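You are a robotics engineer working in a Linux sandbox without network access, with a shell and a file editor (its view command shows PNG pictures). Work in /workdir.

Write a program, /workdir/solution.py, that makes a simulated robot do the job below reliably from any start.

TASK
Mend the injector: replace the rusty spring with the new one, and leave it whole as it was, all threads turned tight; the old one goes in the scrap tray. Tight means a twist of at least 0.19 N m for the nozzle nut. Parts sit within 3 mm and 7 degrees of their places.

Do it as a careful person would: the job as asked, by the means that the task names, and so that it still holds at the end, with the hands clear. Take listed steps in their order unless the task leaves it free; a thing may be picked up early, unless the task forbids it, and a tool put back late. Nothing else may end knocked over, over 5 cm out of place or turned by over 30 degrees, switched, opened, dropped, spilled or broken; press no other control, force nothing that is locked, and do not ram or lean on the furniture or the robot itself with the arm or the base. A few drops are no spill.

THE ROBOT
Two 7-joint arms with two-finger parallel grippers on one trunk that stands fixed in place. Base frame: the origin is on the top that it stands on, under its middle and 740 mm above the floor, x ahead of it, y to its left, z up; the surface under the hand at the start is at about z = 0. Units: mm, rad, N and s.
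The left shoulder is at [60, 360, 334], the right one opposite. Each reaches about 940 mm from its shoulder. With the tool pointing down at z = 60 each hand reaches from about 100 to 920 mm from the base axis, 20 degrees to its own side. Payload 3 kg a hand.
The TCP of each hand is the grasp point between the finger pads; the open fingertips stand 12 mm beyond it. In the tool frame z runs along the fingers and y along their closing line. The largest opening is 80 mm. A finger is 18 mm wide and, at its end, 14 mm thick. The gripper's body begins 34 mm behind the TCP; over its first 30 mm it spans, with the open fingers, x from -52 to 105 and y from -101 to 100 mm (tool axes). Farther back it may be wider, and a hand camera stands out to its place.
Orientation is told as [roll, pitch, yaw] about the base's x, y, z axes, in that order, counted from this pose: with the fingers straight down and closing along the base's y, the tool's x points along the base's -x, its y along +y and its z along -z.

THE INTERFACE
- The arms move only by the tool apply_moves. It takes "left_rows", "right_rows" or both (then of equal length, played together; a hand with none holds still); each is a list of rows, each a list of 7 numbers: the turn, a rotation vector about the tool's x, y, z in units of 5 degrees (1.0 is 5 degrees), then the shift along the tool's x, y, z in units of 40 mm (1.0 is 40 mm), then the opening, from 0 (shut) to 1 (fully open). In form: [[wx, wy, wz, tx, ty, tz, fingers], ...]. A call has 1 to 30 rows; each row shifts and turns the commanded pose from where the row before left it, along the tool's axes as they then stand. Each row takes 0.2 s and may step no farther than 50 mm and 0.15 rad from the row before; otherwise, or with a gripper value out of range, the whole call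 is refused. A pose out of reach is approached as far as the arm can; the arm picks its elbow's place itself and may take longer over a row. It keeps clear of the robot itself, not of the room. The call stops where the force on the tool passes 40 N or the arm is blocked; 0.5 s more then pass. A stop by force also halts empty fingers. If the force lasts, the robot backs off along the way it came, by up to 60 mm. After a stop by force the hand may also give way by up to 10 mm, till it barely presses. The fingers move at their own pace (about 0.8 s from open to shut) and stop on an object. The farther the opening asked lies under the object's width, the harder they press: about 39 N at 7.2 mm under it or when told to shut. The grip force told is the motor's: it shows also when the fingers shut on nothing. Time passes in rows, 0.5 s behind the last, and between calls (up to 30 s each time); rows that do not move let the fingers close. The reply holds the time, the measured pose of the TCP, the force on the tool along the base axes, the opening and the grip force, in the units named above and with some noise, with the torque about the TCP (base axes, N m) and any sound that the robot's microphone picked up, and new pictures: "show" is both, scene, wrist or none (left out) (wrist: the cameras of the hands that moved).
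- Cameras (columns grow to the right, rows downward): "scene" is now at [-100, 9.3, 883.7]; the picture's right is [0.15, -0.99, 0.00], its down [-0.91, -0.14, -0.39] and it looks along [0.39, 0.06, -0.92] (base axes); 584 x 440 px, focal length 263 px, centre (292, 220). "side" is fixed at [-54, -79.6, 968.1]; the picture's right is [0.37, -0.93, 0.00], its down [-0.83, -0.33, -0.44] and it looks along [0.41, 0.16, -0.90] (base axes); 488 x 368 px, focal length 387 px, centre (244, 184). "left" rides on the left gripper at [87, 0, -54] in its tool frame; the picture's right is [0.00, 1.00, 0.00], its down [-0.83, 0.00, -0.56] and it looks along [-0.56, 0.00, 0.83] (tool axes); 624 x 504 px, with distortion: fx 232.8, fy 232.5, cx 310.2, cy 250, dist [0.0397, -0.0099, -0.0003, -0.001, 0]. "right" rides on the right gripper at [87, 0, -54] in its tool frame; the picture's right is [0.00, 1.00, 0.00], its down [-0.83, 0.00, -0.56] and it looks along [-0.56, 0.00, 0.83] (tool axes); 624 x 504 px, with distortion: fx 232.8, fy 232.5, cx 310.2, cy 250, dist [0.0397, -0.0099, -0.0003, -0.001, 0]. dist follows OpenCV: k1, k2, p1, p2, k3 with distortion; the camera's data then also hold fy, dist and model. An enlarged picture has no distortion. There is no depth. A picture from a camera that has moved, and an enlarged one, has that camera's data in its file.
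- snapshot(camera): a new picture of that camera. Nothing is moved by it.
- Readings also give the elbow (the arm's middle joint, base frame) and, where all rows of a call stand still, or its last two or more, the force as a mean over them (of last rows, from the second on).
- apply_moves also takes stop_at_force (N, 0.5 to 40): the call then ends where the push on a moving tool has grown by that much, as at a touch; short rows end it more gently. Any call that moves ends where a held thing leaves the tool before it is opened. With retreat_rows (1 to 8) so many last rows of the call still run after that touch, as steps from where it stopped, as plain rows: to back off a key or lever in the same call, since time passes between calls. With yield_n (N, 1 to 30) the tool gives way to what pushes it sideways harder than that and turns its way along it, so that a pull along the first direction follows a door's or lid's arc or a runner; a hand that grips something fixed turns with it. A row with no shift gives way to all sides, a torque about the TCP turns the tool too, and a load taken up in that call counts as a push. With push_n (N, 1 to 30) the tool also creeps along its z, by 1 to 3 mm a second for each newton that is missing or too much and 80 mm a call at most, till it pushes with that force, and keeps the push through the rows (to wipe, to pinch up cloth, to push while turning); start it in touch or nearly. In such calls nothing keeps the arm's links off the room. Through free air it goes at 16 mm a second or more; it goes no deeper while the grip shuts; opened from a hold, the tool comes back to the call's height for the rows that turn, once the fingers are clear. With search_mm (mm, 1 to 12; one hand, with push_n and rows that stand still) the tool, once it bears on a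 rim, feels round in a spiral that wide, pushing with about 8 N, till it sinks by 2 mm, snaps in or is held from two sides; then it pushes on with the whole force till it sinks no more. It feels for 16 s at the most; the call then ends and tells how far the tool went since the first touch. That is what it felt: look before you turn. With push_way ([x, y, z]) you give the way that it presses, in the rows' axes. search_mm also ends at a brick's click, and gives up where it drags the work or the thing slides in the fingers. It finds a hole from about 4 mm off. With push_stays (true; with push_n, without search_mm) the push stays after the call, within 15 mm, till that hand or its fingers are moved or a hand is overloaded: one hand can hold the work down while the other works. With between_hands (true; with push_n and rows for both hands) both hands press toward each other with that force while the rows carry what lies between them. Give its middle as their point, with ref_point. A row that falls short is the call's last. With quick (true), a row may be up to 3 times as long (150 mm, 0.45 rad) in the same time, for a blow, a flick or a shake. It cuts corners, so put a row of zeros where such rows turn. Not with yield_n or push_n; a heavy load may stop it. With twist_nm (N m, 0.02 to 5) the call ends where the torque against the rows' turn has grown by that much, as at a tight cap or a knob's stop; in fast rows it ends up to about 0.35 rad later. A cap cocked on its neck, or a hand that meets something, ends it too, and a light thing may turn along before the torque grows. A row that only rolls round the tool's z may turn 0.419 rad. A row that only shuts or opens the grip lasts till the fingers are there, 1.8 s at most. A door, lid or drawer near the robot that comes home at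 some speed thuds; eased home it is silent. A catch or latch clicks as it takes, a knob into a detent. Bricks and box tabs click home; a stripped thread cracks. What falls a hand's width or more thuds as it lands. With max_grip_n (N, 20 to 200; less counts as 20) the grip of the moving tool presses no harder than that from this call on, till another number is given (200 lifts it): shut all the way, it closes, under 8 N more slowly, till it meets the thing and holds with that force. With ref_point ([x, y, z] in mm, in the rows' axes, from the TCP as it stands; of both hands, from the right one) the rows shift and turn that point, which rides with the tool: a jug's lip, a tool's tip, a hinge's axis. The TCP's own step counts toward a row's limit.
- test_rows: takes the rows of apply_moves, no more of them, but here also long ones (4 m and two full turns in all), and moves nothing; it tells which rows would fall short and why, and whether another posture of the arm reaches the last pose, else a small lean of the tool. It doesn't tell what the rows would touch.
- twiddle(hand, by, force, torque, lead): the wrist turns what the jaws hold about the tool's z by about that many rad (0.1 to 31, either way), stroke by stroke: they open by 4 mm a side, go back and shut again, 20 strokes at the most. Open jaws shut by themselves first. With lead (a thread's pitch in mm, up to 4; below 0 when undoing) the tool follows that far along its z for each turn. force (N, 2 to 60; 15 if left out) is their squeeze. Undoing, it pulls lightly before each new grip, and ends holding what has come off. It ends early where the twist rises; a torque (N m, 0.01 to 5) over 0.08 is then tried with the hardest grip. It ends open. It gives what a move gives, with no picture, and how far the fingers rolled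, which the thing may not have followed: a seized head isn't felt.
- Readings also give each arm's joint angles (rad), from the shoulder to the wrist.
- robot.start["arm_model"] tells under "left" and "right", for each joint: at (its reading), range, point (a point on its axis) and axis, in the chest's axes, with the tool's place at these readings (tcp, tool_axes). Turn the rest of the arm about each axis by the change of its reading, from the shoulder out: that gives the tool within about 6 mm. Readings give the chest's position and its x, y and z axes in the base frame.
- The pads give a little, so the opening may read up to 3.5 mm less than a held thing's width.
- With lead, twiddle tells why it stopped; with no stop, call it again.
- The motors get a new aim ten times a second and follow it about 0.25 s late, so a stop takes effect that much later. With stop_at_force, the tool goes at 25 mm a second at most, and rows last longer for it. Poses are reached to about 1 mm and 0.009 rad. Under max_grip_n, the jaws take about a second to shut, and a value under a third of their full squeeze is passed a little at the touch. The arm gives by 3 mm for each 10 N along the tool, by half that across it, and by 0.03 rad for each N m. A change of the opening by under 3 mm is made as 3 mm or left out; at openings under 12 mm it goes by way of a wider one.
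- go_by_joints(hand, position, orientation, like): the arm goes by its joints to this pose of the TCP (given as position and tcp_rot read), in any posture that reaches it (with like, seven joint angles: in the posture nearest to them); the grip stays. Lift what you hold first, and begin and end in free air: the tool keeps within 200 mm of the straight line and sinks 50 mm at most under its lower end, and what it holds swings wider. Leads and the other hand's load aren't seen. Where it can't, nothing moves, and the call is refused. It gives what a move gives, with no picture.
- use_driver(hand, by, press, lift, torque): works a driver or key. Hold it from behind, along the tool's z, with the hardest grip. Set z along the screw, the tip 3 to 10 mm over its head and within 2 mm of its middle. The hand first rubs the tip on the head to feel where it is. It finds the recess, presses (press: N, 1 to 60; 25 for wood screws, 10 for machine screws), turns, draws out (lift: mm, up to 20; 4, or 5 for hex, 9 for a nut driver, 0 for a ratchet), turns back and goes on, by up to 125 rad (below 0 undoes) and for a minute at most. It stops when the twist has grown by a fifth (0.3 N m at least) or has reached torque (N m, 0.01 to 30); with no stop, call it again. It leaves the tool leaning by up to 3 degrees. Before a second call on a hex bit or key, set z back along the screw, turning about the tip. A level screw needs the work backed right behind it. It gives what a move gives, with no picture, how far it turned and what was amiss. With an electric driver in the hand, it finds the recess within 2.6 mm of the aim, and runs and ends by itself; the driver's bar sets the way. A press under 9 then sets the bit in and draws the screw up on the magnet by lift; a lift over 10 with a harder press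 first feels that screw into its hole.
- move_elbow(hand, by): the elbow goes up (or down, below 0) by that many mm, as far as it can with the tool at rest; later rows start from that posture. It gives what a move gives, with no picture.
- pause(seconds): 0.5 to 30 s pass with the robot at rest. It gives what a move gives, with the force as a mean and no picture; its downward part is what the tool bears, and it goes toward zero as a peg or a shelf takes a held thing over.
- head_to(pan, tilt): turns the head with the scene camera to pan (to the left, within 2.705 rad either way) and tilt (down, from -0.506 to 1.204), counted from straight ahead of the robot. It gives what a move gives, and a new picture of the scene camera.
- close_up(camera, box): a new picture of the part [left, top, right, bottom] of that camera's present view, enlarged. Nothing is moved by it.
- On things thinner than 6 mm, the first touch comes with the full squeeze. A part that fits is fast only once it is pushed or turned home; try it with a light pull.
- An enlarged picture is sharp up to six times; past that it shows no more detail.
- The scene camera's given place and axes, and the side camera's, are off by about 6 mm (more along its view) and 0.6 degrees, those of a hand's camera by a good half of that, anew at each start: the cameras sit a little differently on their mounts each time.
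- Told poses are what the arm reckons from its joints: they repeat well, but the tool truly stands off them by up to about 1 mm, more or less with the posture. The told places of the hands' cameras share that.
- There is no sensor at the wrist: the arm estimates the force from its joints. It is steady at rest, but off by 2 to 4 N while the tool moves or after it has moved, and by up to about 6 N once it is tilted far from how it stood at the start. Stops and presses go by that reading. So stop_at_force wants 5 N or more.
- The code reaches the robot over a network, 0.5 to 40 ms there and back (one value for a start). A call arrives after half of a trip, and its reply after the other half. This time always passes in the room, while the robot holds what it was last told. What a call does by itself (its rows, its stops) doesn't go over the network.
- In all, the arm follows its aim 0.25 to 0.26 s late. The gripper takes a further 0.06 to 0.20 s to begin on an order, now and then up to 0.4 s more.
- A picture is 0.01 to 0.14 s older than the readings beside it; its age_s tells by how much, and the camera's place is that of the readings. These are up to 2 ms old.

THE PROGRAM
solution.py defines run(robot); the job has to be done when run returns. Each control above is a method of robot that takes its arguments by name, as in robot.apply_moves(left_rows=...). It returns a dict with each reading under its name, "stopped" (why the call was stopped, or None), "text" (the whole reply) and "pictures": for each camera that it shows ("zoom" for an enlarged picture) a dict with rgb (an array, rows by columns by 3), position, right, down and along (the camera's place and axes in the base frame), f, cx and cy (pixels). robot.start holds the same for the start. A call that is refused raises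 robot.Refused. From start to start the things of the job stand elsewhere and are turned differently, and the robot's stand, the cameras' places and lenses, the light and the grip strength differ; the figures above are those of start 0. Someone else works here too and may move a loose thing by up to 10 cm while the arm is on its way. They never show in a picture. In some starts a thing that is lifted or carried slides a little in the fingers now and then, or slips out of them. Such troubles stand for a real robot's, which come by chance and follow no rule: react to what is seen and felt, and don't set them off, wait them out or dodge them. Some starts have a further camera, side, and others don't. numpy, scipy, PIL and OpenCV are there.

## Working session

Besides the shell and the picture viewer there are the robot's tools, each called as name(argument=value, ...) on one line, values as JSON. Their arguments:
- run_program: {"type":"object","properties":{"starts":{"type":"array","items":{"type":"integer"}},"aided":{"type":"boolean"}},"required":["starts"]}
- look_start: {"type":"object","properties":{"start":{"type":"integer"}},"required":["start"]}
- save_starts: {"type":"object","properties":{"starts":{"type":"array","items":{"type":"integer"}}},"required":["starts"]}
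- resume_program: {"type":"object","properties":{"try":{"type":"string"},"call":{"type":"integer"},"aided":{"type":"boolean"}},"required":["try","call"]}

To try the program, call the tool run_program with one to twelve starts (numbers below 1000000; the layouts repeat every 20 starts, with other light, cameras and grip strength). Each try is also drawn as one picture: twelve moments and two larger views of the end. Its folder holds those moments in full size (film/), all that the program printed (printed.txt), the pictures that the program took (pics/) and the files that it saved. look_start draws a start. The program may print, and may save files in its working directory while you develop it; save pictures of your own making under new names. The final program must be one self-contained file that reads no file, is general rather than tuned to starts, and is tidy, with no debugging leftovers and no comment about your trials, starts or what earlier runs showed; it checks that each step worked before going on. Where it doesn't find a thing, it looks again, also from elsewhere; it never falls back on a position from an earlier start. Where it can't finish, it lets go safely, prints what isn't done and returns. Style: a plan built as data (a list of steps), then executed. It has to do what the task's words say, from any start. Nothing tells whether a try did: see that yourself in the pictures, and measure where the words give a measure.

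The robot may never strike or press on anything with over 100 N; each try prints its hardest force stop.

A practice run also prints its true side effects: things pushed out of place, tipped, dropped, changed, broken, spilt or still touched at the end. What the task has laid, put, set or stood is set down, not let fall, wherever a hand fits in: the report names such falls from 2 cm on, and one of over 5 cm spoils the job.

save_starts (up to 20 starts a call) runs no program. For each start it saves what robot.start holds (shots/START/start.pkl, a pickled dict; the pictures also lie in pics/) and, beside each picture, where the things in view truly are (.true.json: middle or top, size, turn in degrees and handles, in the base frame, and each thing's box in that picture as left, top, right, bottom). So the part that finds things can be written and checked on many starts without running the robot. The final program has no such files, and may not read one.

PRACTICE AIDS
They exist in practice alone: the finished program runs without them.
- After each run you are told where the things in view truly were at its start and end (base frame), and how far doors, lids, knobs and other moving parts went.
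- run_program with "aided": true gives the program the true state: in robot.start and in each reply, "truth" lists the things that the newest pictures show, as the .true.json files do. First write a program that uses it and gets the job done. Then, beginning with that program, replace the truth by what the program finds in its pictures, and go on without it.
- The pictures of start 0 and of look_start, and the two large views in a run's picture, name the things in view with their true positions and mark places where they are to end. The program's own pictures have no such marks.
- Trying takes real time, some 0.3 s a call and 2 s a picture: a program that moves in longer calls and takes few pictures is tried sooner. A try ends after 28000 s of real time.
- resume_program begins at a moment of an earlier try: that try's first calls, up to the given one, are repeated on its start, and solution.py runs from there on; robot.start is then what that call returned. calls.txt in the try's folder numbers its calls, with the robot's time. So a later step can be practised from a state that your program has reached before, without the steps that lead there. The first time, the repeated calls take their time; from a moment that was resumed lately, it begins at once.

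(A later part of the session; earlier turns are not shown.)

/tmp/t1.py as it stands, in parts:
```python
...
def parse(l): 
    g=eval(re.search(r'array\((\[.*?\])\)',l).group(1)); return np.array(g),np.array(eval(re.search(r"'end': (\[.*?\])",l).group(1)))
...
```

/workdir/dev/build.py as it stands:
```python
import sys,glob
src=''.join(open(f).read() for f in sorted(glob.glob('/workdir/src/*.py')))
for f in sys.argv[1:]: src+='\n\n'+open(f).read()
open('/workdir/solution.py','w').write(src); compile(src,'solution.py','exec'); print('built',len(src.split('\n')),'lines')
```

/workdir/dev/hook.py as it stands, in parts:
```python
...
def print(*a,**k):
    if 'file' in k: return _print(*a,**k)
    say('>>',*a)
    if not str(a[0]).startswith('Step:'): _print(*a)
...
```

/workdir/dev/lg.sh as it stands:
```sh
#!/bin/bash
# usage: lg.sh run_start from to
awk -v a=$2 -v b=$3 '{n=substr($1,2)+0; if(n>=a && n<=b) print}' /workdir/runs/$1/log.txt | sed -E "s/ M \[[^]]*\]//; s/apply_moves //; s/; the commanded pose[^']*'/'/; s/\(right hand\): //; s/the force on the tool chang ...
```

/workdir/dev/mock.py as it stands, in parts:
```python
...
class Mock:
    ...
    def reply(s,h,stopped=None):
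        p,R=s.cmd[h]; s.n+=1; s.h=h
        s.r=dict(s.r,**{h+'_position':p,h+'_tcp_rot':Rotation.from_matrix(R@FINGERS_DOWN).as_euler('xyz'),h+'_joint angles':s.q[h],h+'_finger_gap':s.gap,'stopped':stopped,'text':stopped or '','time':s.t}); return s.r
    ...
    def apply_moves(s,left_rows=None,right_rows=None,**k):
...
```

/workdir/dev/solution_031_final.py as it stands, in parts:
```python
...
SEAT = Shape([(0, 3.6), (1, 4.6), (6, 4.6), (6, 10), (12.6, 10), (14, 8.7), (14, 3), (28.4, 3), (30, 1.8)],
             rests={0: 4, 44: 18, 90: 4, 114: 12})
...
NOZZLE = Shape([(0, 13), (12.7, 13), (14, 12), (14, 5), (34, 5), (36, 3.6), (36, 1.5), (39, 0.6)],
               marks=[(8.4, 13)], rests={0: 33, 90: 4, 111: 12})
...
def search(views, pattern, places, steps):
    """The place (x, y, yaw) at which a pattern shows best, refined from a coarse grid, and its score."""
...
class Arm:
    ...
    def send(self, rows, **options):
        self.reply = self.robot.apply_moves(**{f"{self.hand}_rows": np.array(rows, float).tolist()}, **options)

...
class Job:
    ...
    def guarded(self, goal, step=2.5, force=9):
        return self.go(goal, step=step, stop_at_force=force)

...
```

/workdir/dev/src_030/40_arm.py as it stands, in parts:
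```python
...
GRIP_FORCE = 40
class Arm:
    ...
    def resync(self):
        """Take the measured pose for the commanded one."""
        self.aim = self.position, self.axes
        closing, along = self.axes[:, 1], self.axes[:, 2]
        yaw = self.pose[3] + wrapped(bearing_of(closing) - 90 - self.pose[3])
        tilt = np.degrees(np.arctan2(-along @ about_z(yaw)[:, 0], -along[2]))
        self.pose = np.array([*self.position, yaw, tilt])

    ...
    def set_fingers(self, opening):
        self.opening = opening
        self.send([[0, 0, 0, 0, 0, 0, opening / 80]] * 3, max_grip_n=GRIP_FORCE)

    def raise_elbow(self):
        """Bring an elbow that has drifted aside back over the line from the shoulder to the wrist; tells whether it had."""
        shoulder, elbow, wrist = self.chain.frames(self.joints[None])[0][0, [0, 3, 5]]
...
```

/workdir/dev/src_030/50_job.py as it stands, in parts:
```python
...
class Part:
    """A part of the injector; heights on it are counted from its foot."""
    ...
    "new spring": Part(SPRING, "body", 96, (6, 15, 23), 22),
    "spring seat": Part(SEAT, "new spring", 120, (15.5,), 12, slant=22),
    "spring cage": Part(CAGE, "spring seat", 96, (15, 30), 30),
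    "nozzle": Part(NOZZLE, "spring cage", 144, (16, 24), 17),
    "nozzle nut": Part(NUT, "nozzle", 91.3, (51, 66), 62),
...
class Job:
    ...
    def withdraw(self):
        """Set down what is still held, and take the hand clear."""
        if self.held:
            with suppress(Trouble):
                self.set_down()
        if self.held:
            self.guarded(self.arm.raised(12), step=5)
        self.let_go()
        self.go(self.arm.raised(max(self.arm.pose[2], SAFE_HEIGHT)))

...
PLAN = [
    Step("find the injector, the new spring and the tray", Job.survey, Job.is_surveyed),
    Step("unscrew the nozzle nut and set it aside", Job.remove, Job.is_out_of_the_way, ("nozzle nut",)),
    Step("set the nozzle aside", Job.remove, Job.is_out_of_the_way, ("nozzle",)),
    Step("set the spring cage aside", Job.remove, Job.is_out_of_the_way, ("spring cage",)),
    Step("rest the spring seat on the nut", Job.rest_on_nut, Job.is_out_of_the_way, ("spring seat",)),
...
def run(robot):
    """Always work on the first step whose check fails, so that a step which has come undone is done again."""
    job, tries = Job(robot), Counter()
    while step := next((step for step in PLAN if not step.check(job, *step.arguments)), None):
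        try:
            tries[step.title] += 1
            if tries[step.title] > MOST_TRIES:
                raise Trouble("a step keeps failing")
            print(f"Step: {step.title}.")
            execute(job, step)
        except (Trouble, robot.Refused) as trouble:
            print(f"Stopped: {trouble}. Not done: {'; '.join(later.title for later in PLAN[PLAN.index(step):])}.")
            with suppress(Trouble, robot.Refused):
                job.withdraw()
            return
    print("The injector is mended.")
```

```bash
cd /workdir && cat > solution.py <<'E'
def run(robot):
    print("STOPPED", robot.start.get("stopped"))
    print("\n".join(l for l in robot.start["text"].split("\n") if not l.startswith(("left_","chest","head")))[:900])
E
bash dev/lg.sh 034_start118 165 189 200 | grep -vE "recognise" | tail -32
```

```text
166 fit#67 sight_held nozzle nut 0.81 [ 595.3 -131.9 200.8] moved [-0.2 0. -0.1] lean 1.2 ERR [-0.8 0.3 -0.7] 0
166 sight_held (([-0.7, -0.6, 62.7]), ([ 0.1, 0.1, -57.3]))
166 fit#68 sight nozzle 0.66 [ 595. -130.8 144. ] moved [-0.1 -0.2 -0. ] lean 0.4 ERR [ 0.1 0.2 -0.5] 0
168 {'sf': 9} [595.5, -131.8, 175.2] F [3.2, -0.6, -0.7] gap 37.2 43.2 
169 {'sf': 9} [595.5, -130.0, 156.2] F [1.1, 1.9, 5.0] gap 37.2 43.2 
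169 let_go
170 grip [595.4, -130.1, 156.1] F [2.0, -1.5, 1.1] gap 49.1 0.1 
172 fit#69 sight nozzle nut 0.79 [ 594.8 -129.5 91.3] moved [-0.4 1.3 -0. ] lean 0.2 ERR [-0. 0.5 -0.2] 0
172 >> Step: screw the nozzle nut tight.
173 grip [595.6, -131.0, 198.1] F [0.0, -0.3, 0.0] gap 58.1 0.0 
173 rate [ 595.1 -129.6 160.3 143.3 0. ] z [210. 210.] room [117, 34, 77] slack 0.94 cost 5 q [ 12. 20. 12. 120. -6. 41. -116.]
175 {'sf': 9} [594.7, -129.6, 159.9] F [0.6, -1.1, 1.5] gap 58.1 0.1 
177 twiddle {'hand': 'right', 'by': 31, 'force': 30, 'lead': np.float64(1.25), 'torque': 0.4} [594.7, -129.3, 155.1] F [0.9, -0.8, 0.9] gap 56.8 0.1 ['fingers rolled: 20.071', 'strokes: 7'] [ 55. 23. 
178 fit#70 turn_nut nozzle nut 0.81 [ 594.7 -130. 86. ] moved [-0.1 -0.5 -0.1] lean 0.2 ERR [-0.3 0.2 -0.5] 0
179 grip [594.8, -129.3, 155.1] F [1.0, -0.8, 0.7] gap 56.8 0.0 
182 twiddle {'hand': 'right', 'by': 31, 'force': 30, 'lead': np.float64(1.25), 'torque': 0.4} [594.6, -129.5, 153.3] F [0.2, 1.3, 0.2] gap 56.1 0.1 ['fingers rolled: 4.852', 'strokes: 4', 'stopped: th
183 fit#71 turn_nut nozzle nut 0.79 [ 594.9 -129.2 84.6] moved [0.2 0.8 0.3] lean 0.2 ERR [-0.2 0.6 -0.9] 0
184 grip [594.6, -129.5, 153.3] F [0.3, 1.1, 0.2] gap 59.2 0.1 
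186 twiddle {'hand': 'right', 'by': 2, 'force': 30, 'lead': np.float64(1.25), 'torque': 0.4} [594.3, -128.6, 153.6] F [0.8, -1.9, 0.9] gap 56.5 0.1 ['fingers rolled: 0.192', 'strokes: 2', 'stopped: th
187 fit#72 turn_nut nozzle nut 0.80 [ 594.7 -129.2 84.8] moved [-0.2 0. 0.2] lean 0.2 ERR [-0.3 0.7 -0.7] 0
187 >> Step: take the hand clear.
187 let_go
189 >> The injector is mended.
```

resume_program(try="033_start118", call=209)

```text
start 118: the program ran to its end; ended at 558 s after 0 calls; force stops 1, the hardest at 40 N; side effects: inj nut on the floor; picture: runs/035_start118/film.png
truly, at the start (base frame, mm): new spring middle [537.0, -152.0, 15.0], turned -139.0 degrees; nozzle middle [595.0, -130.0, 164.0], turned 90.0 degrees; nozzle nut middle [595.0, -130.0, 126.0], turned 90.0 degrees; scrap tray top [557.0, 132.0, 4.0], turned 115.0 degrees; leaflet middle [326.0, -140.0, 133.0], turned 90.0 degrees; scrap tray middle [557.0, 132.0, 14.0], turned 115.0 degrees; carton middle [329.0, -506.0, 28.0], turned 92.0 degrees; carton middle [318.0, 231.0, 23.0], turned 87.0 degrees
truly, at the end (base frame, mm): new spring middle [595.0, -130.0, 111.0], turned -120.0 degrees; spring cage middle [594.0, -131.0, 120.0], turned 99.0 degrees; nozzle middle [595.0, -131.0, 164.0], turned 57.0 degrees; nozzle nut middle [808.0, -64.0, 41.0], turned 169.0 degrees; rusty spring middle [558.0, 131.0, 19.0], turned 44.0 degrees; scrap tray top [557.0, 132.0, 4.0], turned 115.0 degrees; scrap tray middle [557.0, 132.0, 14.0], turned 115.0 degrees; leaflet middle [326.0, -140.0, 133.0], turned 90.0 degrees
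STOPPED stopped in row 10 (right hand): the held thing left the tool; the commanded pose is now the measured one
time: 557.9
right_position: [729.4, -125.5, 250.8]
right_tcp_rot: [0.0, -0.002, 2.485]
right_ft_force: [0.4, 0.0, -0.2]
right_moment: [-0.12, -0.09, -0.12]
right_finger_gap: 9.9
right_grasp_force: 0.1
right_joint angles: [0.269, 0.576, 0.087, 1.457, -0.051, 1.112, -2.121]
right_elbow: [290.0, -288.9, 554.1]
right joints allow a turn about the tool's z of: [4.538, -1.745]
heard: thud
stops so far: 1, the hardest at 40 N
stopped in row 10 (right hand): the held thing left the tool; the commanded pose is now the measured one
```

```bash
cd /workdir && python3 - <<'E'
def load(d):
    r=[l.split() for l in open(f'runs/{d}/calls.txt') if l[0].isdigit()]
    t=[0]+[float(x[1]) for x in r]
    return [(int(x[0]),x[3],round(t[i+1]-t[i],1)) for i,x in enumerate(r)]
a,b=load('033_start117'),load('034_start117')
print([(x,y[2]) for x,y in zip(a,b) if x[1]=='apply_moves' and abs(x[2]-y[2])>0.35 and y[2]<4])
a,b=load('033_start118'),load('034_start118')
print([(x,y[2]) for x,y in zip(a[:150],b) if x[1]=='apply_moves' and abs(x[2]-y[2])>0.35 and y[2]<4])
E
grep -h "stop_at_force\|stops so far" runs/034_start117/log.txt | sed -E 's/apply_moves//; s/stop_at_force/sf/' | cut -c1-170 | tail -45
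```

```text
[((32, 'apply_moves', 1.3), 1.8), ((81, 'apply_moves', 4.3), 3.9), ((120, 'apply_moves', 1.0), 1.6)]
[((74, 'apply_moves', 4.1), 3.2), ((85, 'apply_moves', 2.1), 1.3), ((120, 'apply_moves', 1.1), 1.5), ((150, 'apply_moves', 1.2), 0.0)]
[23 45s]    {'sf': 9} [595.2, -130.4, 154.3] F [-1.7, -0.7, 1.1] M [0.14, -0.14, 0.37] gap 58.1 0.1 []
[33 194s]    {'sf': 20} [594.4, -130.3, 265.9] F [-1.1, 0.1, -3.4] M [-0.08, -0.12, -0.04] gap 37.1 37.3 []
[38 206s]    {'sf': 9} [540.3, 13.8, 70.4] F [-0.9, -0.6, -1.6] M [0.16, -0.03, 0.3] gap 37.1 37.1 []
[39 208s]    {'sf': 9} [540.5, 13.7, 65.2] F [-1.3, -1.5, -1.7] M [0.07, 0.02, 0.26] gap 37.1 37.1 []
[47 221s]    {'sf': 9} [595.4, -129.2, 172.3] F [-0.2, -1.0, 0.6] M [0.19, 0.15, 0.46] gap 43.0 0.0 []
[49 225s]    {'sf': 20} [595.3, -129.0, 196.3] F [-0.5, -1.2, -2.6] M [0.09, 0.19, 0.09] gap 9.4 37.2 []
[54 237s]    {'sf': 9} [729.5, -177.1, 33.8] F [-1.3, -1.1, -0.6] M [0.02, -0.07, 0.13] gap 9.4 37.0 []
[55 239s]    {'sf': 9} [729.4, -177.1, 29.0] F [-1.2, -1.1, 1.0] M [0.13, -0.05, 0.25] gap 9.4 36.6 []
[62 250s]    {'sf': 9} [596.1, -130.8, 122.7] F [-0.5, -1.6, 0.7] M [0.03, 0.14, 0.49] gap 45.5 0.0 []
[64 256s]    {'sf': 20} [596.1, -130.3, 194.6] F [-0.3, -1.2, -3.8] M [0.04, 0.02, 0.03] gap 28.0 37.1 []
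[69 267s]    {'sf': 9} [629.3, -307.3, 32.2] F [-0.1, -0.8, -0.4] M [-0.03, -0.02, 0.44] gap 28.0 37.2 []
[70 269s]    {'sf': 9} [629.7, -307.7, 26.9] F [0.3, -0.8, -0.1] M [-0.12, 0.17, 0.34] gap 28.0 36.8 []
[77 279s]    {'sf': 9} [595.7, -129.7, 147.8] F [0.6, -0.5, 0.1] M [0.06, 0.23, 0.35] gap 36.8 0.1 []
[79 282s]    {'sf': 20} [595.3, -130.0, 171.6] F [0.6, -1.5, -2.2] M [0.12, 0.32, 0.02] gap 5.2 37.2 []
[84 290s]    {'sf': 9} [540.8, 13.6, 102.8] F [-0.4, -0.3, 0.6] M [0.13, 0.16, 0.3] gap 5.2 36.8 []
[91 300s]    {'sf': 9} [596.1, -130.0, 113.5] F [-1.0, -0.2, 0.1] M [0.02, 0.01, 0.31] gap 37.1 0.0 []
[93 304s]    {'sf': 20} [596.0, -130.5, 139.9] F [-0.5, -0.9, -1.6] M [0.18, -0.14, 0.01] gap 19.2 37.5 []
[98 315s]    {'sf': 9} [752.2, 47.6, 22.8] F [-0.7, -0.9, 0.1] M [-0.23, 0.0, 0.23] gap 18.9 37.3 []
[105 332s]    {'sf': 9} [551.3, -194.8, 29.1] F [-1.3, -0.4, -0.6] M [0.09, 0.11, 0.46] gap 37.1 0.0 []
[107 335s]    {'sf': 20} [551.4, -194.4, 46.3] F [0.2, -0.7, -1.8] M [0.09, 0.09, 0.1] gap 18.5 36.7 []
[112 343s]    {'sf': 9} [595.1, -130.0, 125.1] F [-1.0, -1.6, 0.7] M [0.06, -0.03, 0.43] gap 18.5 37.0 []
[119 353s]    {'sf': 9} [541.4, 13.6, 102.4] F [0.3, 0.0, -0.1] M [0.17, 0.06, 0.47] gap 36.8 0.1 []
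[121 356s]    {'sf': 20} [541.5, 13.2, 126.5] F [-0.7, -0.8, -2.4] M [0.07, 0.24, 0.14] gap 5.2 36.4 []
[126 364s]    {'sf': 9} [595.8, -130.0, 148.3] F [-0.8, -2.6, 2.9] M [0.26, 0.18, 0.26] gap 5.2 36.8 []
[133 379s]    {'sf': 9} [629.1, -307.1, 27.4] F [-1.3, -0.8, 0.2] M [0.02, 0.09, 0.43] gap 45.1 0.0 []
[135 382s]    {'sf': 20} [629.2, -306.9, 45.2] F [-1.6, -0.1, -2.1] M [-0.02, -0.24, 0.07] gap 28.0 37.3 []
[140 395s]    {'sf': 9} [594.2, -130.3, 123.5] F [-1.1, -1.3, 0.6] M [0.08, 0.03, 0.24] gap 28.0 37.4 []
[147 411s]    {'sf': 9} [729.6, -177.5, 27.7] F [-1.4, -1.3, 0.5] M [0.01, -0.12, 0.37] gap 43.0 0.1 []
[149 414s]    {'sf': 20} [729.5, -177.8, 45.1] F [-0.1, -1.6, -2.2] M [0.21, -0.06, 0.12] gap 9.8 37.0 []
[154 423s]    {'sf': 9} [594.5, -130.1, 172.1] F [-0.9, -0.8, 1.3] M [0.03, -0.07, 0.34] gap 9.8 36.3 []
[161 438s]    {'sf': 9} [541.2, 14.1, 62.5] F [-1.3, -0.4, 0.0] M [0.02, 0.14, 0.31] gap 56.0 0.0 []
[163 441s]    {'sf': 20} [540.8, 14.1, 80.6] F [-0.5, -0.2, -3.8] M [0.3, 0.19, 0.15] gap 37.1 36.7 []
[168 454s]    {'sf': 9} [593.5, -130.8, 175.4] F [-1.5, -1.3, -2.0] M [-0.1, -0.07, 0.49] gap 37.1 36.9 []
[169 457s]    {'sf': 9} [595.3, -130.3, 154.0] F [0.7, 0.0, -3.3] M [0.12, -0.17, 0.3] gap 36.8 36.5 ["stopped in row 11 (right hand): the force on the tool changed by as
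[175 468s]    {'sf': 9} [594.9, -130.1, 159.9] F [-1.0, -1.1, 0.4] M [-0.05, -0.04, 0.4] gap 57.7 0.2 []
```

resume_program(try="033_start117", call=120)

```text
start 117: the program ran to its end; ended at 334 s after 0 calls; force stops 1, the hardest at 40 N; side effects: none; picture: runs/036_start117/film.png
truly, at the start (base frame, mm): new spring middle [550.0, -194.0, 15.0], turned 9.0 degrees; nozzle middle [595.0, -130.0, 164.0], turned 90.0 degrees; nozzle nut middle [595.0, -130.0, 126.0], turned 90.0 degrees; scrap tray top [751.0, 47.0, 4.0], turned 15.0 degrees; scrap tray middle [751.0, 47.0, 14.0], turned 15.0 degrees; leaflet middle [342.0, -80.0, 133.0], turned 94.0 degrees
truly, at the end (base frame, mm): new spring middle [595.0, -130.0, 111.0], turned 20.0 degrees; spring seat middle [731.0, -137.0, 90.0], turned 83.0 degrees; spring cage middle [699.0, -247.0, 24.0], turned 50.0 degrees; nozzle middle [530.0, 13.0, 20.0], turned 51.0 degrees; nozzle nut middle [731.0, -136.0, 41.0], turned -152.0 degrees; rusty spring middle [754.0, 53.0, 19.0], turned 79.0 degrees; scrap tray top [751.0, 47.0, 4.0], turned 15.0 degrees; scrap tray middle [751.0, 47.0, 14.0], turned 15.0 degrees; leaflet middle [342.0, -80.0, 133.0], turned 94.0 degrees
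STOPPED stopped in row 1 (right hand): the force on the tool passed its limit at 40 N (the readings are from after the stop); the commanded pose is now the measured one
time: 334.4
right_position: [732.0, -136.6, 102.9]
right_tcp_rot: [-0.004, -0.003, 1.0]
right_ft_force: [-0.8, -0.5, 0.5]
right_mean force: [-1.66, -0.57, 1.69]
right_moment: [0.1, -0.13, 0.15]
right_finger_gap: 15.4
right_grasp_force: 0.0
right_joint angles: [0.309, 0.764, 0.014, 1.539, -0.014, 0.833, -0.672]
right_elbow: [325.1, -274.1, 505.0]
right joints allow a turn about the tool's z of: [3.142, -3.316]
stops so far: 1, the hardest at 40 N
stopped in row 1 (right hand): the force on the tool passed its limit at 40 N (the readings are from after the stop); the commanded pose is now the measured one
```

```bash
cd /workdir && cat > solution.py <<'E'
def run(robot):
    def show(tag, r): print(tag, r["right_position"], r["right_ft_force"], r["right_finger_gap"], (r.get("stopped") or "")[:60])
    def go(dz, gap, n=1, **k): return robot.apply_moves(right_rows=[[0,0,0,0,0,-dz/40/n,gap/80]]*n+[[0,0,0,0,0,0,gap/80]]*2, **k)
    show("start", robot.start)
    show("up", go(4, 37))
    for gap in (16, 12):
        show("close", go(0, gap, 3, max_grip_n=40))
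        for i in range(14):
            r = go(-0.5, gap); show(" down", r)
            if r.get("stopped") or r["right_ft_force"][2] > 4: break
        show("up", go(4, gap))
E
```

```text
(no output)
```

resume_program(try="033_start117", call=119)

```text
start 117: the program ran to its end; ended at 362 s after 24 calls; force stops 0; side effects: none; picture: runs/037_start117/film.png
truly, at the start (base frame, mm): new spring middle [550.0, -194.0, 15.0], turned 9.0 degrees; nozzle middle [595.0, -130.0, 164.0], turned 90.0 degrees; nozzle nut middle [595.0, -130.0, 126.0], turned 90.0 degrees; scrap tray top [751.0, 47.0, 4.0], turned 15.0 degrees; scrap tray middle [751.0, 47.0, 14.0], turned 15.0 degrees; leaflet middle [342.0, -80.0, 133.0], turned 94.0 degrees
truly, at the end (base frame, mm): new spring middle [595.0, -130.0, 111.0], turned 20.0 degrees; spring seat middle [731.0, -137.0, 90.0], turned 83.0 degrees; spring cage middle [699.0, -247.0, 24.0], turned 50.0 degrees; nozzle middle [530.0, 13.0, 20.0], turned 51.0 degrees; nozzle nut middle [731.0, -136.0, 41.0], turned -152.0 degrees; rusty spring middle [754.0, 53.0, 19.0], turned 79.0 degrees; scrap tray top [751.0, 47.0, 4.0], turned 15.0 degrees; scrap tray middle [751.0, 47.0, 14.0], turned 15.0 degrees; leaflet middle [342.0, -80.0, 133.0], turned 94.0 degrees
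start [732.0, -136.6, 102.5] [-1.3, -0.4, 0.5] 36.8 
up [731.5, -136.5, 106.3] [-1.2, -1.1, -0.4] 36.8 
close [731.5, -136.5, 106.3] [-1.2, -1.1, -0.3] 15.7 
 down [731.5, -136.5, 106.3] [-1.2, -1.1, -0.3] 15.7 
 down [731.7, -136.6, 105.1] [-1.4, -1.3, -0.2] 15.7 
 down [731.7, -136.6, 105.1] [-1.5, -1.2, 0.0] 15.7 
 down [731.7, -136.7, 104.4] [-1.3, -1.7, 0.0] 15.7 
 down [731.6, -136.7, 104.3] [-1.0, -1.7, 0.0] 15.7 
 down [731.8, -136.6, 103.3] [-1.1, -1.5, -0.2] 15.7 
 down [731.7, -136.6, 103.3] [-1.0, -1.7, 0.0] 15.7 
 down [731.8, -136.6, 102.9] [-0.6, -2.4, 1.4] 15.7 
 down [731.8, -136.6, 102.8] [-1.2, -2.7, 2.6] 15.7 
 down [731.8, -136.6, 102.8] [-1.1, -2.6, 2.6] 15.7 
 down [732.0, -136.6, 102.8] [-1.2, -2.5, 3.9] 15.7 
 down [732.0, -136.6, 102.8] [-1.5, -2.6, 4.0] 15.7 
 down [732.2, -136.5, 102.8] [-2.3, -2.9, 6.2] 15.7 
up [731.9, -136.8, 103.8] [0.2, -1.7, -0.3] 15.7 
close [731.9, -136.8, 103.8] [0.2, -1.8, -0.2] 11.5 
 down [731.9, -136.8, 103.8] [0.1, -1.7, -0.3] 11.5 
 down [731.9, -136.8, 102.9] [0.2, -1.9, 0.3] 11.5 
 down [731.9, -136.8, 102.9] [0.2, -1.5, 0.4] 11.5 
 down [732.1, -136.8, 102.8] [0.7, -1.8, 2.4] 11.5 
 down [732.1, -136.8, 102.8] [0.8, -1.7, 2.3] 11.5 
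 down [732.1, -136.8, 102.8] [-0.8, -2.3, 4.5] 11.5 
up [731.7, -137.0, 104.6] [-0.4, -1.8, -0.3] 11.5
```

```bash
cd /workdir && python3 - <<'E'
import re
def sub(f,a,b):
    s=open(f).read(); assert s.count(a)==1,(f,a); open(f,'w').write(s.replace(a,b))
J='src/50_job.py'
sub(J,'Part(SEAT, "new spring", 120, (15.5,), 12, slant=22)','Part(SEAT, "new spring", 120, (17.2,), 12, slant=22)')
sub(J,'Part(NOZZLE, "spring cage", 144, (16, 24), 17)','Part(NOZZLE, "spring cage", 144, (17.5, 24), 17)')
sub(J,'''            print(f"Stopped: {trouble}. Not done: {'; '.join(later.title for later in PLAN[PLAN.index(step):])}.")
            with suppress(Trouble, robot.Refused):
                job.withdraw()
            return
''','''            undone = [later.title for later in PLAN[PLAN.index(step):]]
            with suppress(Trouble, robot.Refused):
                job.withdraw()
                undone.pop()
            print(f"Stopped: {trouble}. Not done: {'; '.join(undone) or 'nothing'}.")
            return
''')
sub(J,'''        """Set down what is still held, and take the hand clear."""
        if self.held:
''','''        """Set down what is still held, and take the hand clear."""
        if self.arm is None:
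            return
        if self.held:
''') if False else None
sub('src/40_arm.py','''max_grip_n=GRIP_FORCE)
''','''max_grip_n=GRIP_FORCE)
        if self.reply["stopped"]:
            self.resync()
''')
E
python3 dev/build.py && grep -n "^$" -A2 solution.py | awk -F'[-:]' 'BEGIN{c=0} {if ($2=="" && $1!="") c++; else c=0; if (c>2) print "3 blanks at",$1}' | head; awk 'length>135' solution.py | wc -l
export OMP_NUM_THREADS=1; (timeout 500 python3 dev/mock.py 0 2 2>&1 | tail -4 | cut -c1-200) & (timeout 500 python3 dev/mock.py 12 9 2>&1 | tail -4 | cut -c1-200); wait
```

```text
built 1692 lines
3 blanks at 373
0
start 9
   take None [ 651. -204.   35.  162.    0.] z [137. 137.] room [50, 63, 4] slack [0.99] cost 87.0
The injector is mended.
   sim 627 calls 188 elbow 1 cpu 41 MB 390 q3,q5 max [0.76 0.57]
   sim 615 calls 186 elbow 0 cpu 43 MB 387 q3,q5 max [0.43 0.62]
start 2
The injector is mended.
   sim 613 calls 186 elbow 0 cpu 51 MB 387 q3,q5 max [0.39 0.37]
```

```bash
cd /workdir && python3 - <<'E'
def head(f,title):
    s=open(f).read().lstrip('\n'); open(f,'w').write('\n\n# '+'-'*64+' '+title+'\n\n'+s)
head('src/15_shape.py','the parts as shapes')
head('src/25_fit.py','fitting shapes to pictures')
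head('src/27_search.py','searching the bench')
for f in ('src/20_view.py',):
    s=open(f).read().strip('\n'); open(f,'w').write('\n\n'+s+'\n')
E
python3 dev/build.py && python3 - <<'E'
import re,ast
s=open('/workdir/solution.py').read(); ast.parse(s)
print('triple blanks',len(re.findall(r'\n{4,}',s)))
for m in re.finditer(r'\n(\n*)# -{20,} (.*)',s): print(len(m[1]),m[2])
print([l.strip() for l in s.split('\n') if re.search(r'\b(truth|trial \d|debug|TODO|pickle|open\()',l)])
names=re.findall(r'def (\w+)|^(\w+) =',s,flags=re.M)
print('unused',[n for a in names for n in a if n and n!='__init__' and len(re.findall(r'\b'+n+r'\b',s))<2])
E
diff dev/solution_031_final.py solution.py; ps aux | grep -c "[m]ock.py"
```

```text
built 1699 lines
triple blanks 1
3 the parts as shapes
2 pictures
2 fitting shapes to pictures
2 searching the bench
2 kinematics and clearance
2 one arm
2 the job
[]
unused ['run']
82a83,85
> 
> # ---------------------------------------------------------------- the parts as shapes
> 
227a231
> 
372a377
> # ---------------------------------------------------------------- fitting shapes to pictures
466a472,473
> # ---------------------------------------------------------------- searching the bench
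> 
826a834,835
>         if self.reply["stopped"]:
>             self.resync()
964c973
<     "spring seat": Part(SEAT, "new spring", 120, (15.5,), 12, slant=22),
---
>     "spring seat": Part(SEAT, "new spring", 120, (17.2,), 12, slant=22),
966c975
<     "nozzle": Part(NOZZLE, "spring cage", 144, (16, 24), 17),
---
>     "nozzle": Part(NOZZLE, "spring cage", 144, (17.5, 24), 17),
1683c1692
<             print(f"Stopped: {trouble}. Not done: {'; '.join(later.title for later in PLAN[PLAN.index(step):])}.")
---
>             undone = [later.title for later in PLAN[PLAN.index(step):]]
1685a1695,1696
>                 undone.pop()
>             print(f"Stopped: {trouble}. Not done: {'; '.join(undone) or 'nothing'}.")
0
```

```bash
cd /workdir && python3 - <<'E'
f='src/00_head.py'; s=open(f).read().rstrip('\n')+'\n'; open(f,'w').write(s)
E
python3 dev/build.py && python3 -c "
import re;s=open('solution.py').read();print(len(re.findall(r'\n{4,}',s)));compile(s,'s','exec')" && cp solution.py dev/solution_038.py && cp -r src dev/src_038
```

```text
built 1698 lines
0
```

run_program(starts=[120,121,122,123,124,125,126])

```text
start 120: the program ran to its end; ended at 843 s after 291 calls; force stops 0; side effects: none; picture: runs/038_start120/film.png
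truly, at the start (base frame, mm): new spring middle [203.0, 97.0, 15.0], turned -98.0 degrees; nozzle nut middle [255.0, 80.0, 126.0], turned -90.0 degrees; scrap tray top [311.0, -98.0, 4.0], turned 152.0 degrees; leaflet middle [555.0, 79.0, 133.0], turned -86.0 degrees; scrap tray middle [311.0, -98.0, 14.0], turned 152.0 degrees; cleaner spray can middle [623.0, 555.0, 100.0], turned -94.0 degrees; carton middle [521.0, 456.0, 28.0], turned -88.0 degrees
truly, at the end (base frame, mm): new spring middle [254.0, 80.0, 111.0], turned -111.0 degrees; nozzle middle [254.0, 80.0, 164.0], turned -167.0 degrees; nozzle nut middle [255.0, 80.0, 126.0], turned 109.0 degrees; rusty spring middle [308.0, -102.0, 19.0], turned -125.0 degrees; scrap tray top [311.0, -98.0, 4.0], turned 152.0 degrees; scrap tray middle [311.0, -98.0, 14.0], turned 152.0 degrees; leaflet middle [555.0, 79.0, 133.0], turned -86.0 degrees
Step: find the injector, the new spring and the tray.
Step: unscrew the nozzle nut and set it aside.
Step: set the nozzle aside.
Taking stock: the nozzle is not in the fingers.
Step: set the spring cage aside.
Step: rest the spring seat on the nut.
Step: put the rusty spring in the scrap tray.
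Step: fit the new spring.
Taking stock: the new spring is not in the fingers.
Step: fit the new spring.
Taking stock: the new spring is not in the fingers.
Step: fit the new spring.
Step: fit the spring seat.
Step: fit the spring cage.
Step: fit the nozzle.
Step: set the nozzle nut on its thread.
Step: screw the nozzle nut tight.
Step: take the hand clear.
The injector is mended.

start 121: the program ran to its end; ended at 749 s after 238 calls; force stops 0; side effects: none; picture: runs/038_start121/film.png
truly, at the start (base frame, mm): new spring middle [219.0, 96.0, 15.0], turned -113.0 degrees; nozzle middle [305.0, 30.0, 164.0], turned -90.0 degrees; nozzle nut middle [305.0, 30.0, 126.0], turned -90.0 degrees; scrap tray top [214.0, -103.0, 4.0], turned -9.0 degrees; leaflet middle [562.0, 99.0, 133.0], turned -97.0 degrees; carton middle [571.0, 406.0, 28.0], turned -88.0 degrees; carton middle [582.0, -331.0, 23.0], turned -93.0 degrees; cleaner spray can middle [673.0, 505.0, 100.0], turned -94.0 degrees; grease tin middle [690.0, -317.0, 30.0], turned -89.0 degrees; lapping tin middle [678.0, 417.0, 23.0], turned -91.0 degrees
truly, at the end (base frame, mm): new spring middle [305.0, 30.0, 111.0], turned -112.0 degrees; nozzle middle [305.0, 30.0, 164.0], turned -96.0 degrees; nozzle nut middle [305.0, 30.0, 126.0], turned -25.0 degrees; rusty spring middle [211.0, -105.0, 19.0], turned -119.0 degrees; scrap tray top [214.0, -103.0, 4.0], turned -9.0 degrees; leaflet middle [562.0, 99.0, 133.0], turned -97.0 degrees; scrap tray middle [214.0, -103.0, 14.0], turned -9.0 degrees
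Step: find the injector, the new spring and the tray.
Step: unscrew the nozzle nut and set it aside.
Step: set the nozzle aside.
Step: set the spring cage aside.
Step: rest the spring seat on the nut.
Step: put the rusty spring in the scrap tray.
Step: fit the new spring.
Taking stock: the new spring is not where it was.
Step: fit the new spring.
Step: fit the spring seat.
Step: fit the spring cage.
Step: fit the nozzle.
Step: set the nozzle nut on its thread.
Step: screw the nozzle nut tight.
Step: take the hand clear.
The injector is mended.

start 122: the program ran to its end; ended at 705 s after 229 calls; force stops 0; side effects: none; picture: runs/038_start122/film.png
truly, at the start (base frame, mm): new spring middle [766.0, -77.0, 15.0], turned 95.0 degrees; nozzle middle [595.0, -130.0, 164.0], turned 90.0 degrees; nozzle nut middle [595.0, -130.0, 126.0], turned 90.0 degrees; scrap tray top [521.0, 12.0, 4.0], turned 55.0 degrees; leaflet middle [309.0, -225.0, 133.0], turned 93.0 degrees; scrap tray middle [521.0, 12.0, 14.0], turned 55.0 degrees; carton middle [318.0, 231.0, 23.0], turned 87.0 degrees
truly, at the end (base frame, mm): new spring middle [595.0, -130.0, 111.0], turned 89.0 degrees; nozzle middle [594.0, -130.0, 164.0], turned 66.0 degrees; nozzle nut middle [595.0, -130.0, 126.0], turned 13.0 degrees; rusty spring middle [518.0, 11.0, 19.0], turned 144.0 degrees; scrap tray top [521.0, 12.0, 4.0], turned 55.0 degrees; scrap tray middle [521.0, 12.0, 14.0], turned 55.0 degrees; leaflet middle [309.0, -225.0, 133.0], turned 93.0 degrees
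Step: find the injector, the new spring and the tray.
Step: unscrew the nozzle nut and set it aside.
Step: set the nozzle aside.
Step: set the spring cage aside.
Step: rest the spring seat on the nut.
Step: put the rusty spring in the scrap tray.
Step: fit the new spring.
Taking stock: the new spring is not where it was.
Step: fit the new spring.
Step: fit the spring seat.
Step: fit the spring cage.
Step: fit the nozzle.
Step: set the nozzle nut on its thread.
Step: screw the nozzle nut tight.
Step: take the hand clear.
The injector is mended.

start 123: the program ran to its end; ended at 591 s after 189 calls; force stops 0; side effects: none; picture: runs/038_start123/film.png
truly, at the start (base frame, mm): new spring middle [551.0, -229.0, 15.0], turned 8.0 degrees; nozzle middle [595.0, -130.0, 164.0], turned 90.0 degrees; nozzle nut middle [595.0, -130.0, 126.0], turned 90.0 degrees; scrap tray top [661.0, 150.0, 4.0], turned 121.0 degrees; scrap tray middle [661.0, 150.0, 14.0], turned 121.0 degrees; carton middle [318.0, 231.0, 23.0], turned 87.0 degrees; leaflet middle [334.0, -104.0, 133.0], turned 75.0 degrees; carton middle [325.0, 340.0, 20.0], turned 85.0 degrees; grease tin middle [210.0, 217.0, 30.0], turned 91.0 degrees
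truly, at the end (base frame, mm): new spring middle [595.0, -130.0, 111.0], turned 7.0 degrees; nozzle middle [595.0, -130.0, 164.0], turned 79.0 degrees; nozzle nut middle [595.0, -130.0, 126.0], turned 46.0 degrees; rusty spring middle [661.0, 147.0, 19.0], turned 40.0 degrees; scrap tray top [661.0, 150.0, 4.0], turned 121.0 degrees; leaflet middle [334.0, -104.0, 133.0], turned 75.0 degrees; scrap tray middle [661.0, 150.0, 14.0], turned 121.0 degrees
Step: find the injector, the new spring and the tray.
Step: unscrew the nozzle nut and set it aside.
Step: set the nozzle aside.
Step: set the spring cage aside.
Step: rest the spring seat on the nut.
Step: put the rusty spring in the scrap tray.
Step: fit the new spring.
Step: fit the spring seat.
Step: fit the spring cage.
Step: fit the nozzle.
Step: set the nozzle nut on its thread.
Step: screw the nozzle nut tight.
Step: take the hand clear.
The injector is mended.

start 124: the program ran to its end; ended at 647 s after 218 calls; force stops 0; side effects: none; picture: runs/038_start124/film.png
truly, at the start (base frame, mm): new spring middle [644.0, -13.0, 15.0], turned -103.0 degrees; nozzle middle [595.0, -130.0, 164.0], turned 90.0 degrees; nozzle nut middle [595.0, -130.0, 126.0], turned 90.0 degrees; scrap tray top [793.0, -12.0, 4.0], turned -36.0 degrees; leaflet middle [395.0, -164.0, 133.0], turned 75.0 degrees
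truly, at the end (base frame, mm): new spring middle [595.0, -130.0, 111.0], turned -101.0 degrees; nozzle middle [595.0, -130.0, 164.0], turned 31.0 degrees; nozzle nut middle [595.0, -130.0, 126.0], turned 36.0 degrees; rusty spring middle [799.0, -9.0, 19.0], turned 57.0 degrees; scrap tray top [793.0, -12.0, 4.0], turned -36.0 degrees; leaflet middle [395.0, -164.0, 133.0], turned 75.0 degrees; scrap tray middle [793.0, -12.0, 14.0], turned -36.0 degrees
Step: find the injector, the new spring and the tray.
Step: unscrew the nozzle nut and set it aside.
Step: set the nozzle aside.
Step: set the spring cage aside.
Taking stock: the spring cage is not in the fingers.
Step: set the spring cage aside.
Step: rest the spring seat on the nut.
Step: put the rusty spring in the scrap tray.
Step: fit the new spring.
Step: fit the spring seat.
Step: fit the spring cage.
Step: fit the nozzle.
Step: set the nozzle nut on its thread.
Step: screw the nozzle nut tight.
Step: take the hand clear.
The injector is mended.

start 125: the program ran to its end; ended at 592 s after 189 calls; force stops 0; side effects: none; picture: runs/038_start125/film.png
truly, at the start (base frame, mm): new spring middle [346.0, 55.0, 15.0], turned -109.0 degrees; nozzle nut middle [305.0, 130.0, 126.0], turned -90.0 degrees; scrap tray top [303.0, -90.0, 4.0], turned 133.0 degrees; grease tin middle [690.0, -217.0, 30.0], turned -89.0 degrees; carton middle [582.0, -231.0, 23.0], turned -93.0 degrees; leaflet middle [601.0, 149.0, 133.0], turned -90.0 degrees; carton middle [571.0, 506.0, 28.0], turned -88.0 degrees; carton middle [575.0, -340.0, 20.0], turned -95.0 degrees; cleaner spray can middle [673.0, 605.0, 100.0], turned -94.0 degrees; lapping tin middle [678.0, 517.0, 23.0], turned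 -91.0 degrees; paraffin tin middle [586.0, -442.0, 48.0], turned -88.0 degrees; carton middle [575.0, 610.0, 23.0], turned -95.0 degrees
truly, at the end (base frame, mm): new spring middle [305.0, 130.0, 111.0], turned -111.0 degrees; nozzle middle [305.0, 130.0, 164.0], turned -121.0 degrees; nozzle nut middle [305.0, 130.0, 126.0], turned 157.0 degrees; rusty spring middle [300.0, -93.0, 19.0], turned -170.0 degrees; scrap tray top [303.0, -90.0, 4.0], turned 133.0 degrees; leaflet middle [601.0, 149.0, 133.0], turned -90.0 degrees; scrap tray middle [303.0, -90.0, 14.0], turned 133.0 degrees
Step: find the injector, the new spring and the tray.
Step: unscrew the nozzle nut and set it aside.
Step: set the nozzle aside.
Step: set the spring cage aside.
Step: rest the spring seat on the nut.
Step: put the rusty spring in the scrap tray.
Step: fit the new spring.
Step: fit the spring seat.
Step: fit the spring cage.
Step: fit the nozzle.
Step: set the nozzle nut on its thread.
Step: screw the nozzle nut tight.
Step: take the hand clear.
The injector is mended.

start 126: the program ran to its end; ended at 779 s after 260 calls; force stops 0; side effects: none; picture: runs/038_start126/film.png
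truly, at the start (base frame, mm): new spring middle [336.0, -70.0, 15.0], turned -74.0 degrees; nozzle nut middle [305.0, 30.0, 126.0], turned -90.0 degrees; scrap tray top [155.0, -59.0, 4.0], turned -124.0 degrees; leaflet middle [519.0, -20.0, 133.0], turned -97.0 degrees; carton middle [582.0, -331.0, 23.0], turned -93.0 degrees; grease tin middle [690.0, -317.0, 30.0], turned -89.0 degrees; carton middle [575.0, -440.0, 20.0], turned -95.0 degrees; carton middle [571.0, 406.0, 28.0], turned -88.0 degrees; cleaner spray can middle [673.0, 505.0, 100.0], turned -94.0 degrees
truly, at the end (base frame, mm): new spring middle [305.0, 30.0, 111.0], turned -85.0 degrees; nozzle middle [306.0, 30.0, 164.0], turned -98.0 degrees; nozzle nut middle [305.0, 30.0, 126.0], turned -62.0 degrees; rusty spring middle [150.0, -63.0, 19.0], turned -157.0 degrees; scrap tray top [155.0, -59.0, 4.0], turned -124.0 degrees; leaflet middle [519.0, -20.0, 133.0], turned -97.0 degrees; scrap tray middle [155.0, -59.0, 14.0], turned -124.0 degrees
Step: find the injector, the new spring and the tray.
Step: unscrew the nozzle nut and set it aside.
Step: set the nozzle aside.
Step: set the spring cage aside.
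Step: rest the spring seat on the nut.
Step: put the rusty spring in the scrap tray.
Step: fit the new spring.
Step: fit the spring seat.
Step: fit the spring cage.
Step: fit the nozzle.
Taking stock: the nozzle is not in the fingers.
Step: fit the nozzle.
Step: fit the nozzle.
Step: set the nozzle nut on its thread.
Step: screw the nozzle nut tight.
Step: take the hand clear.
The injector is mended.
```

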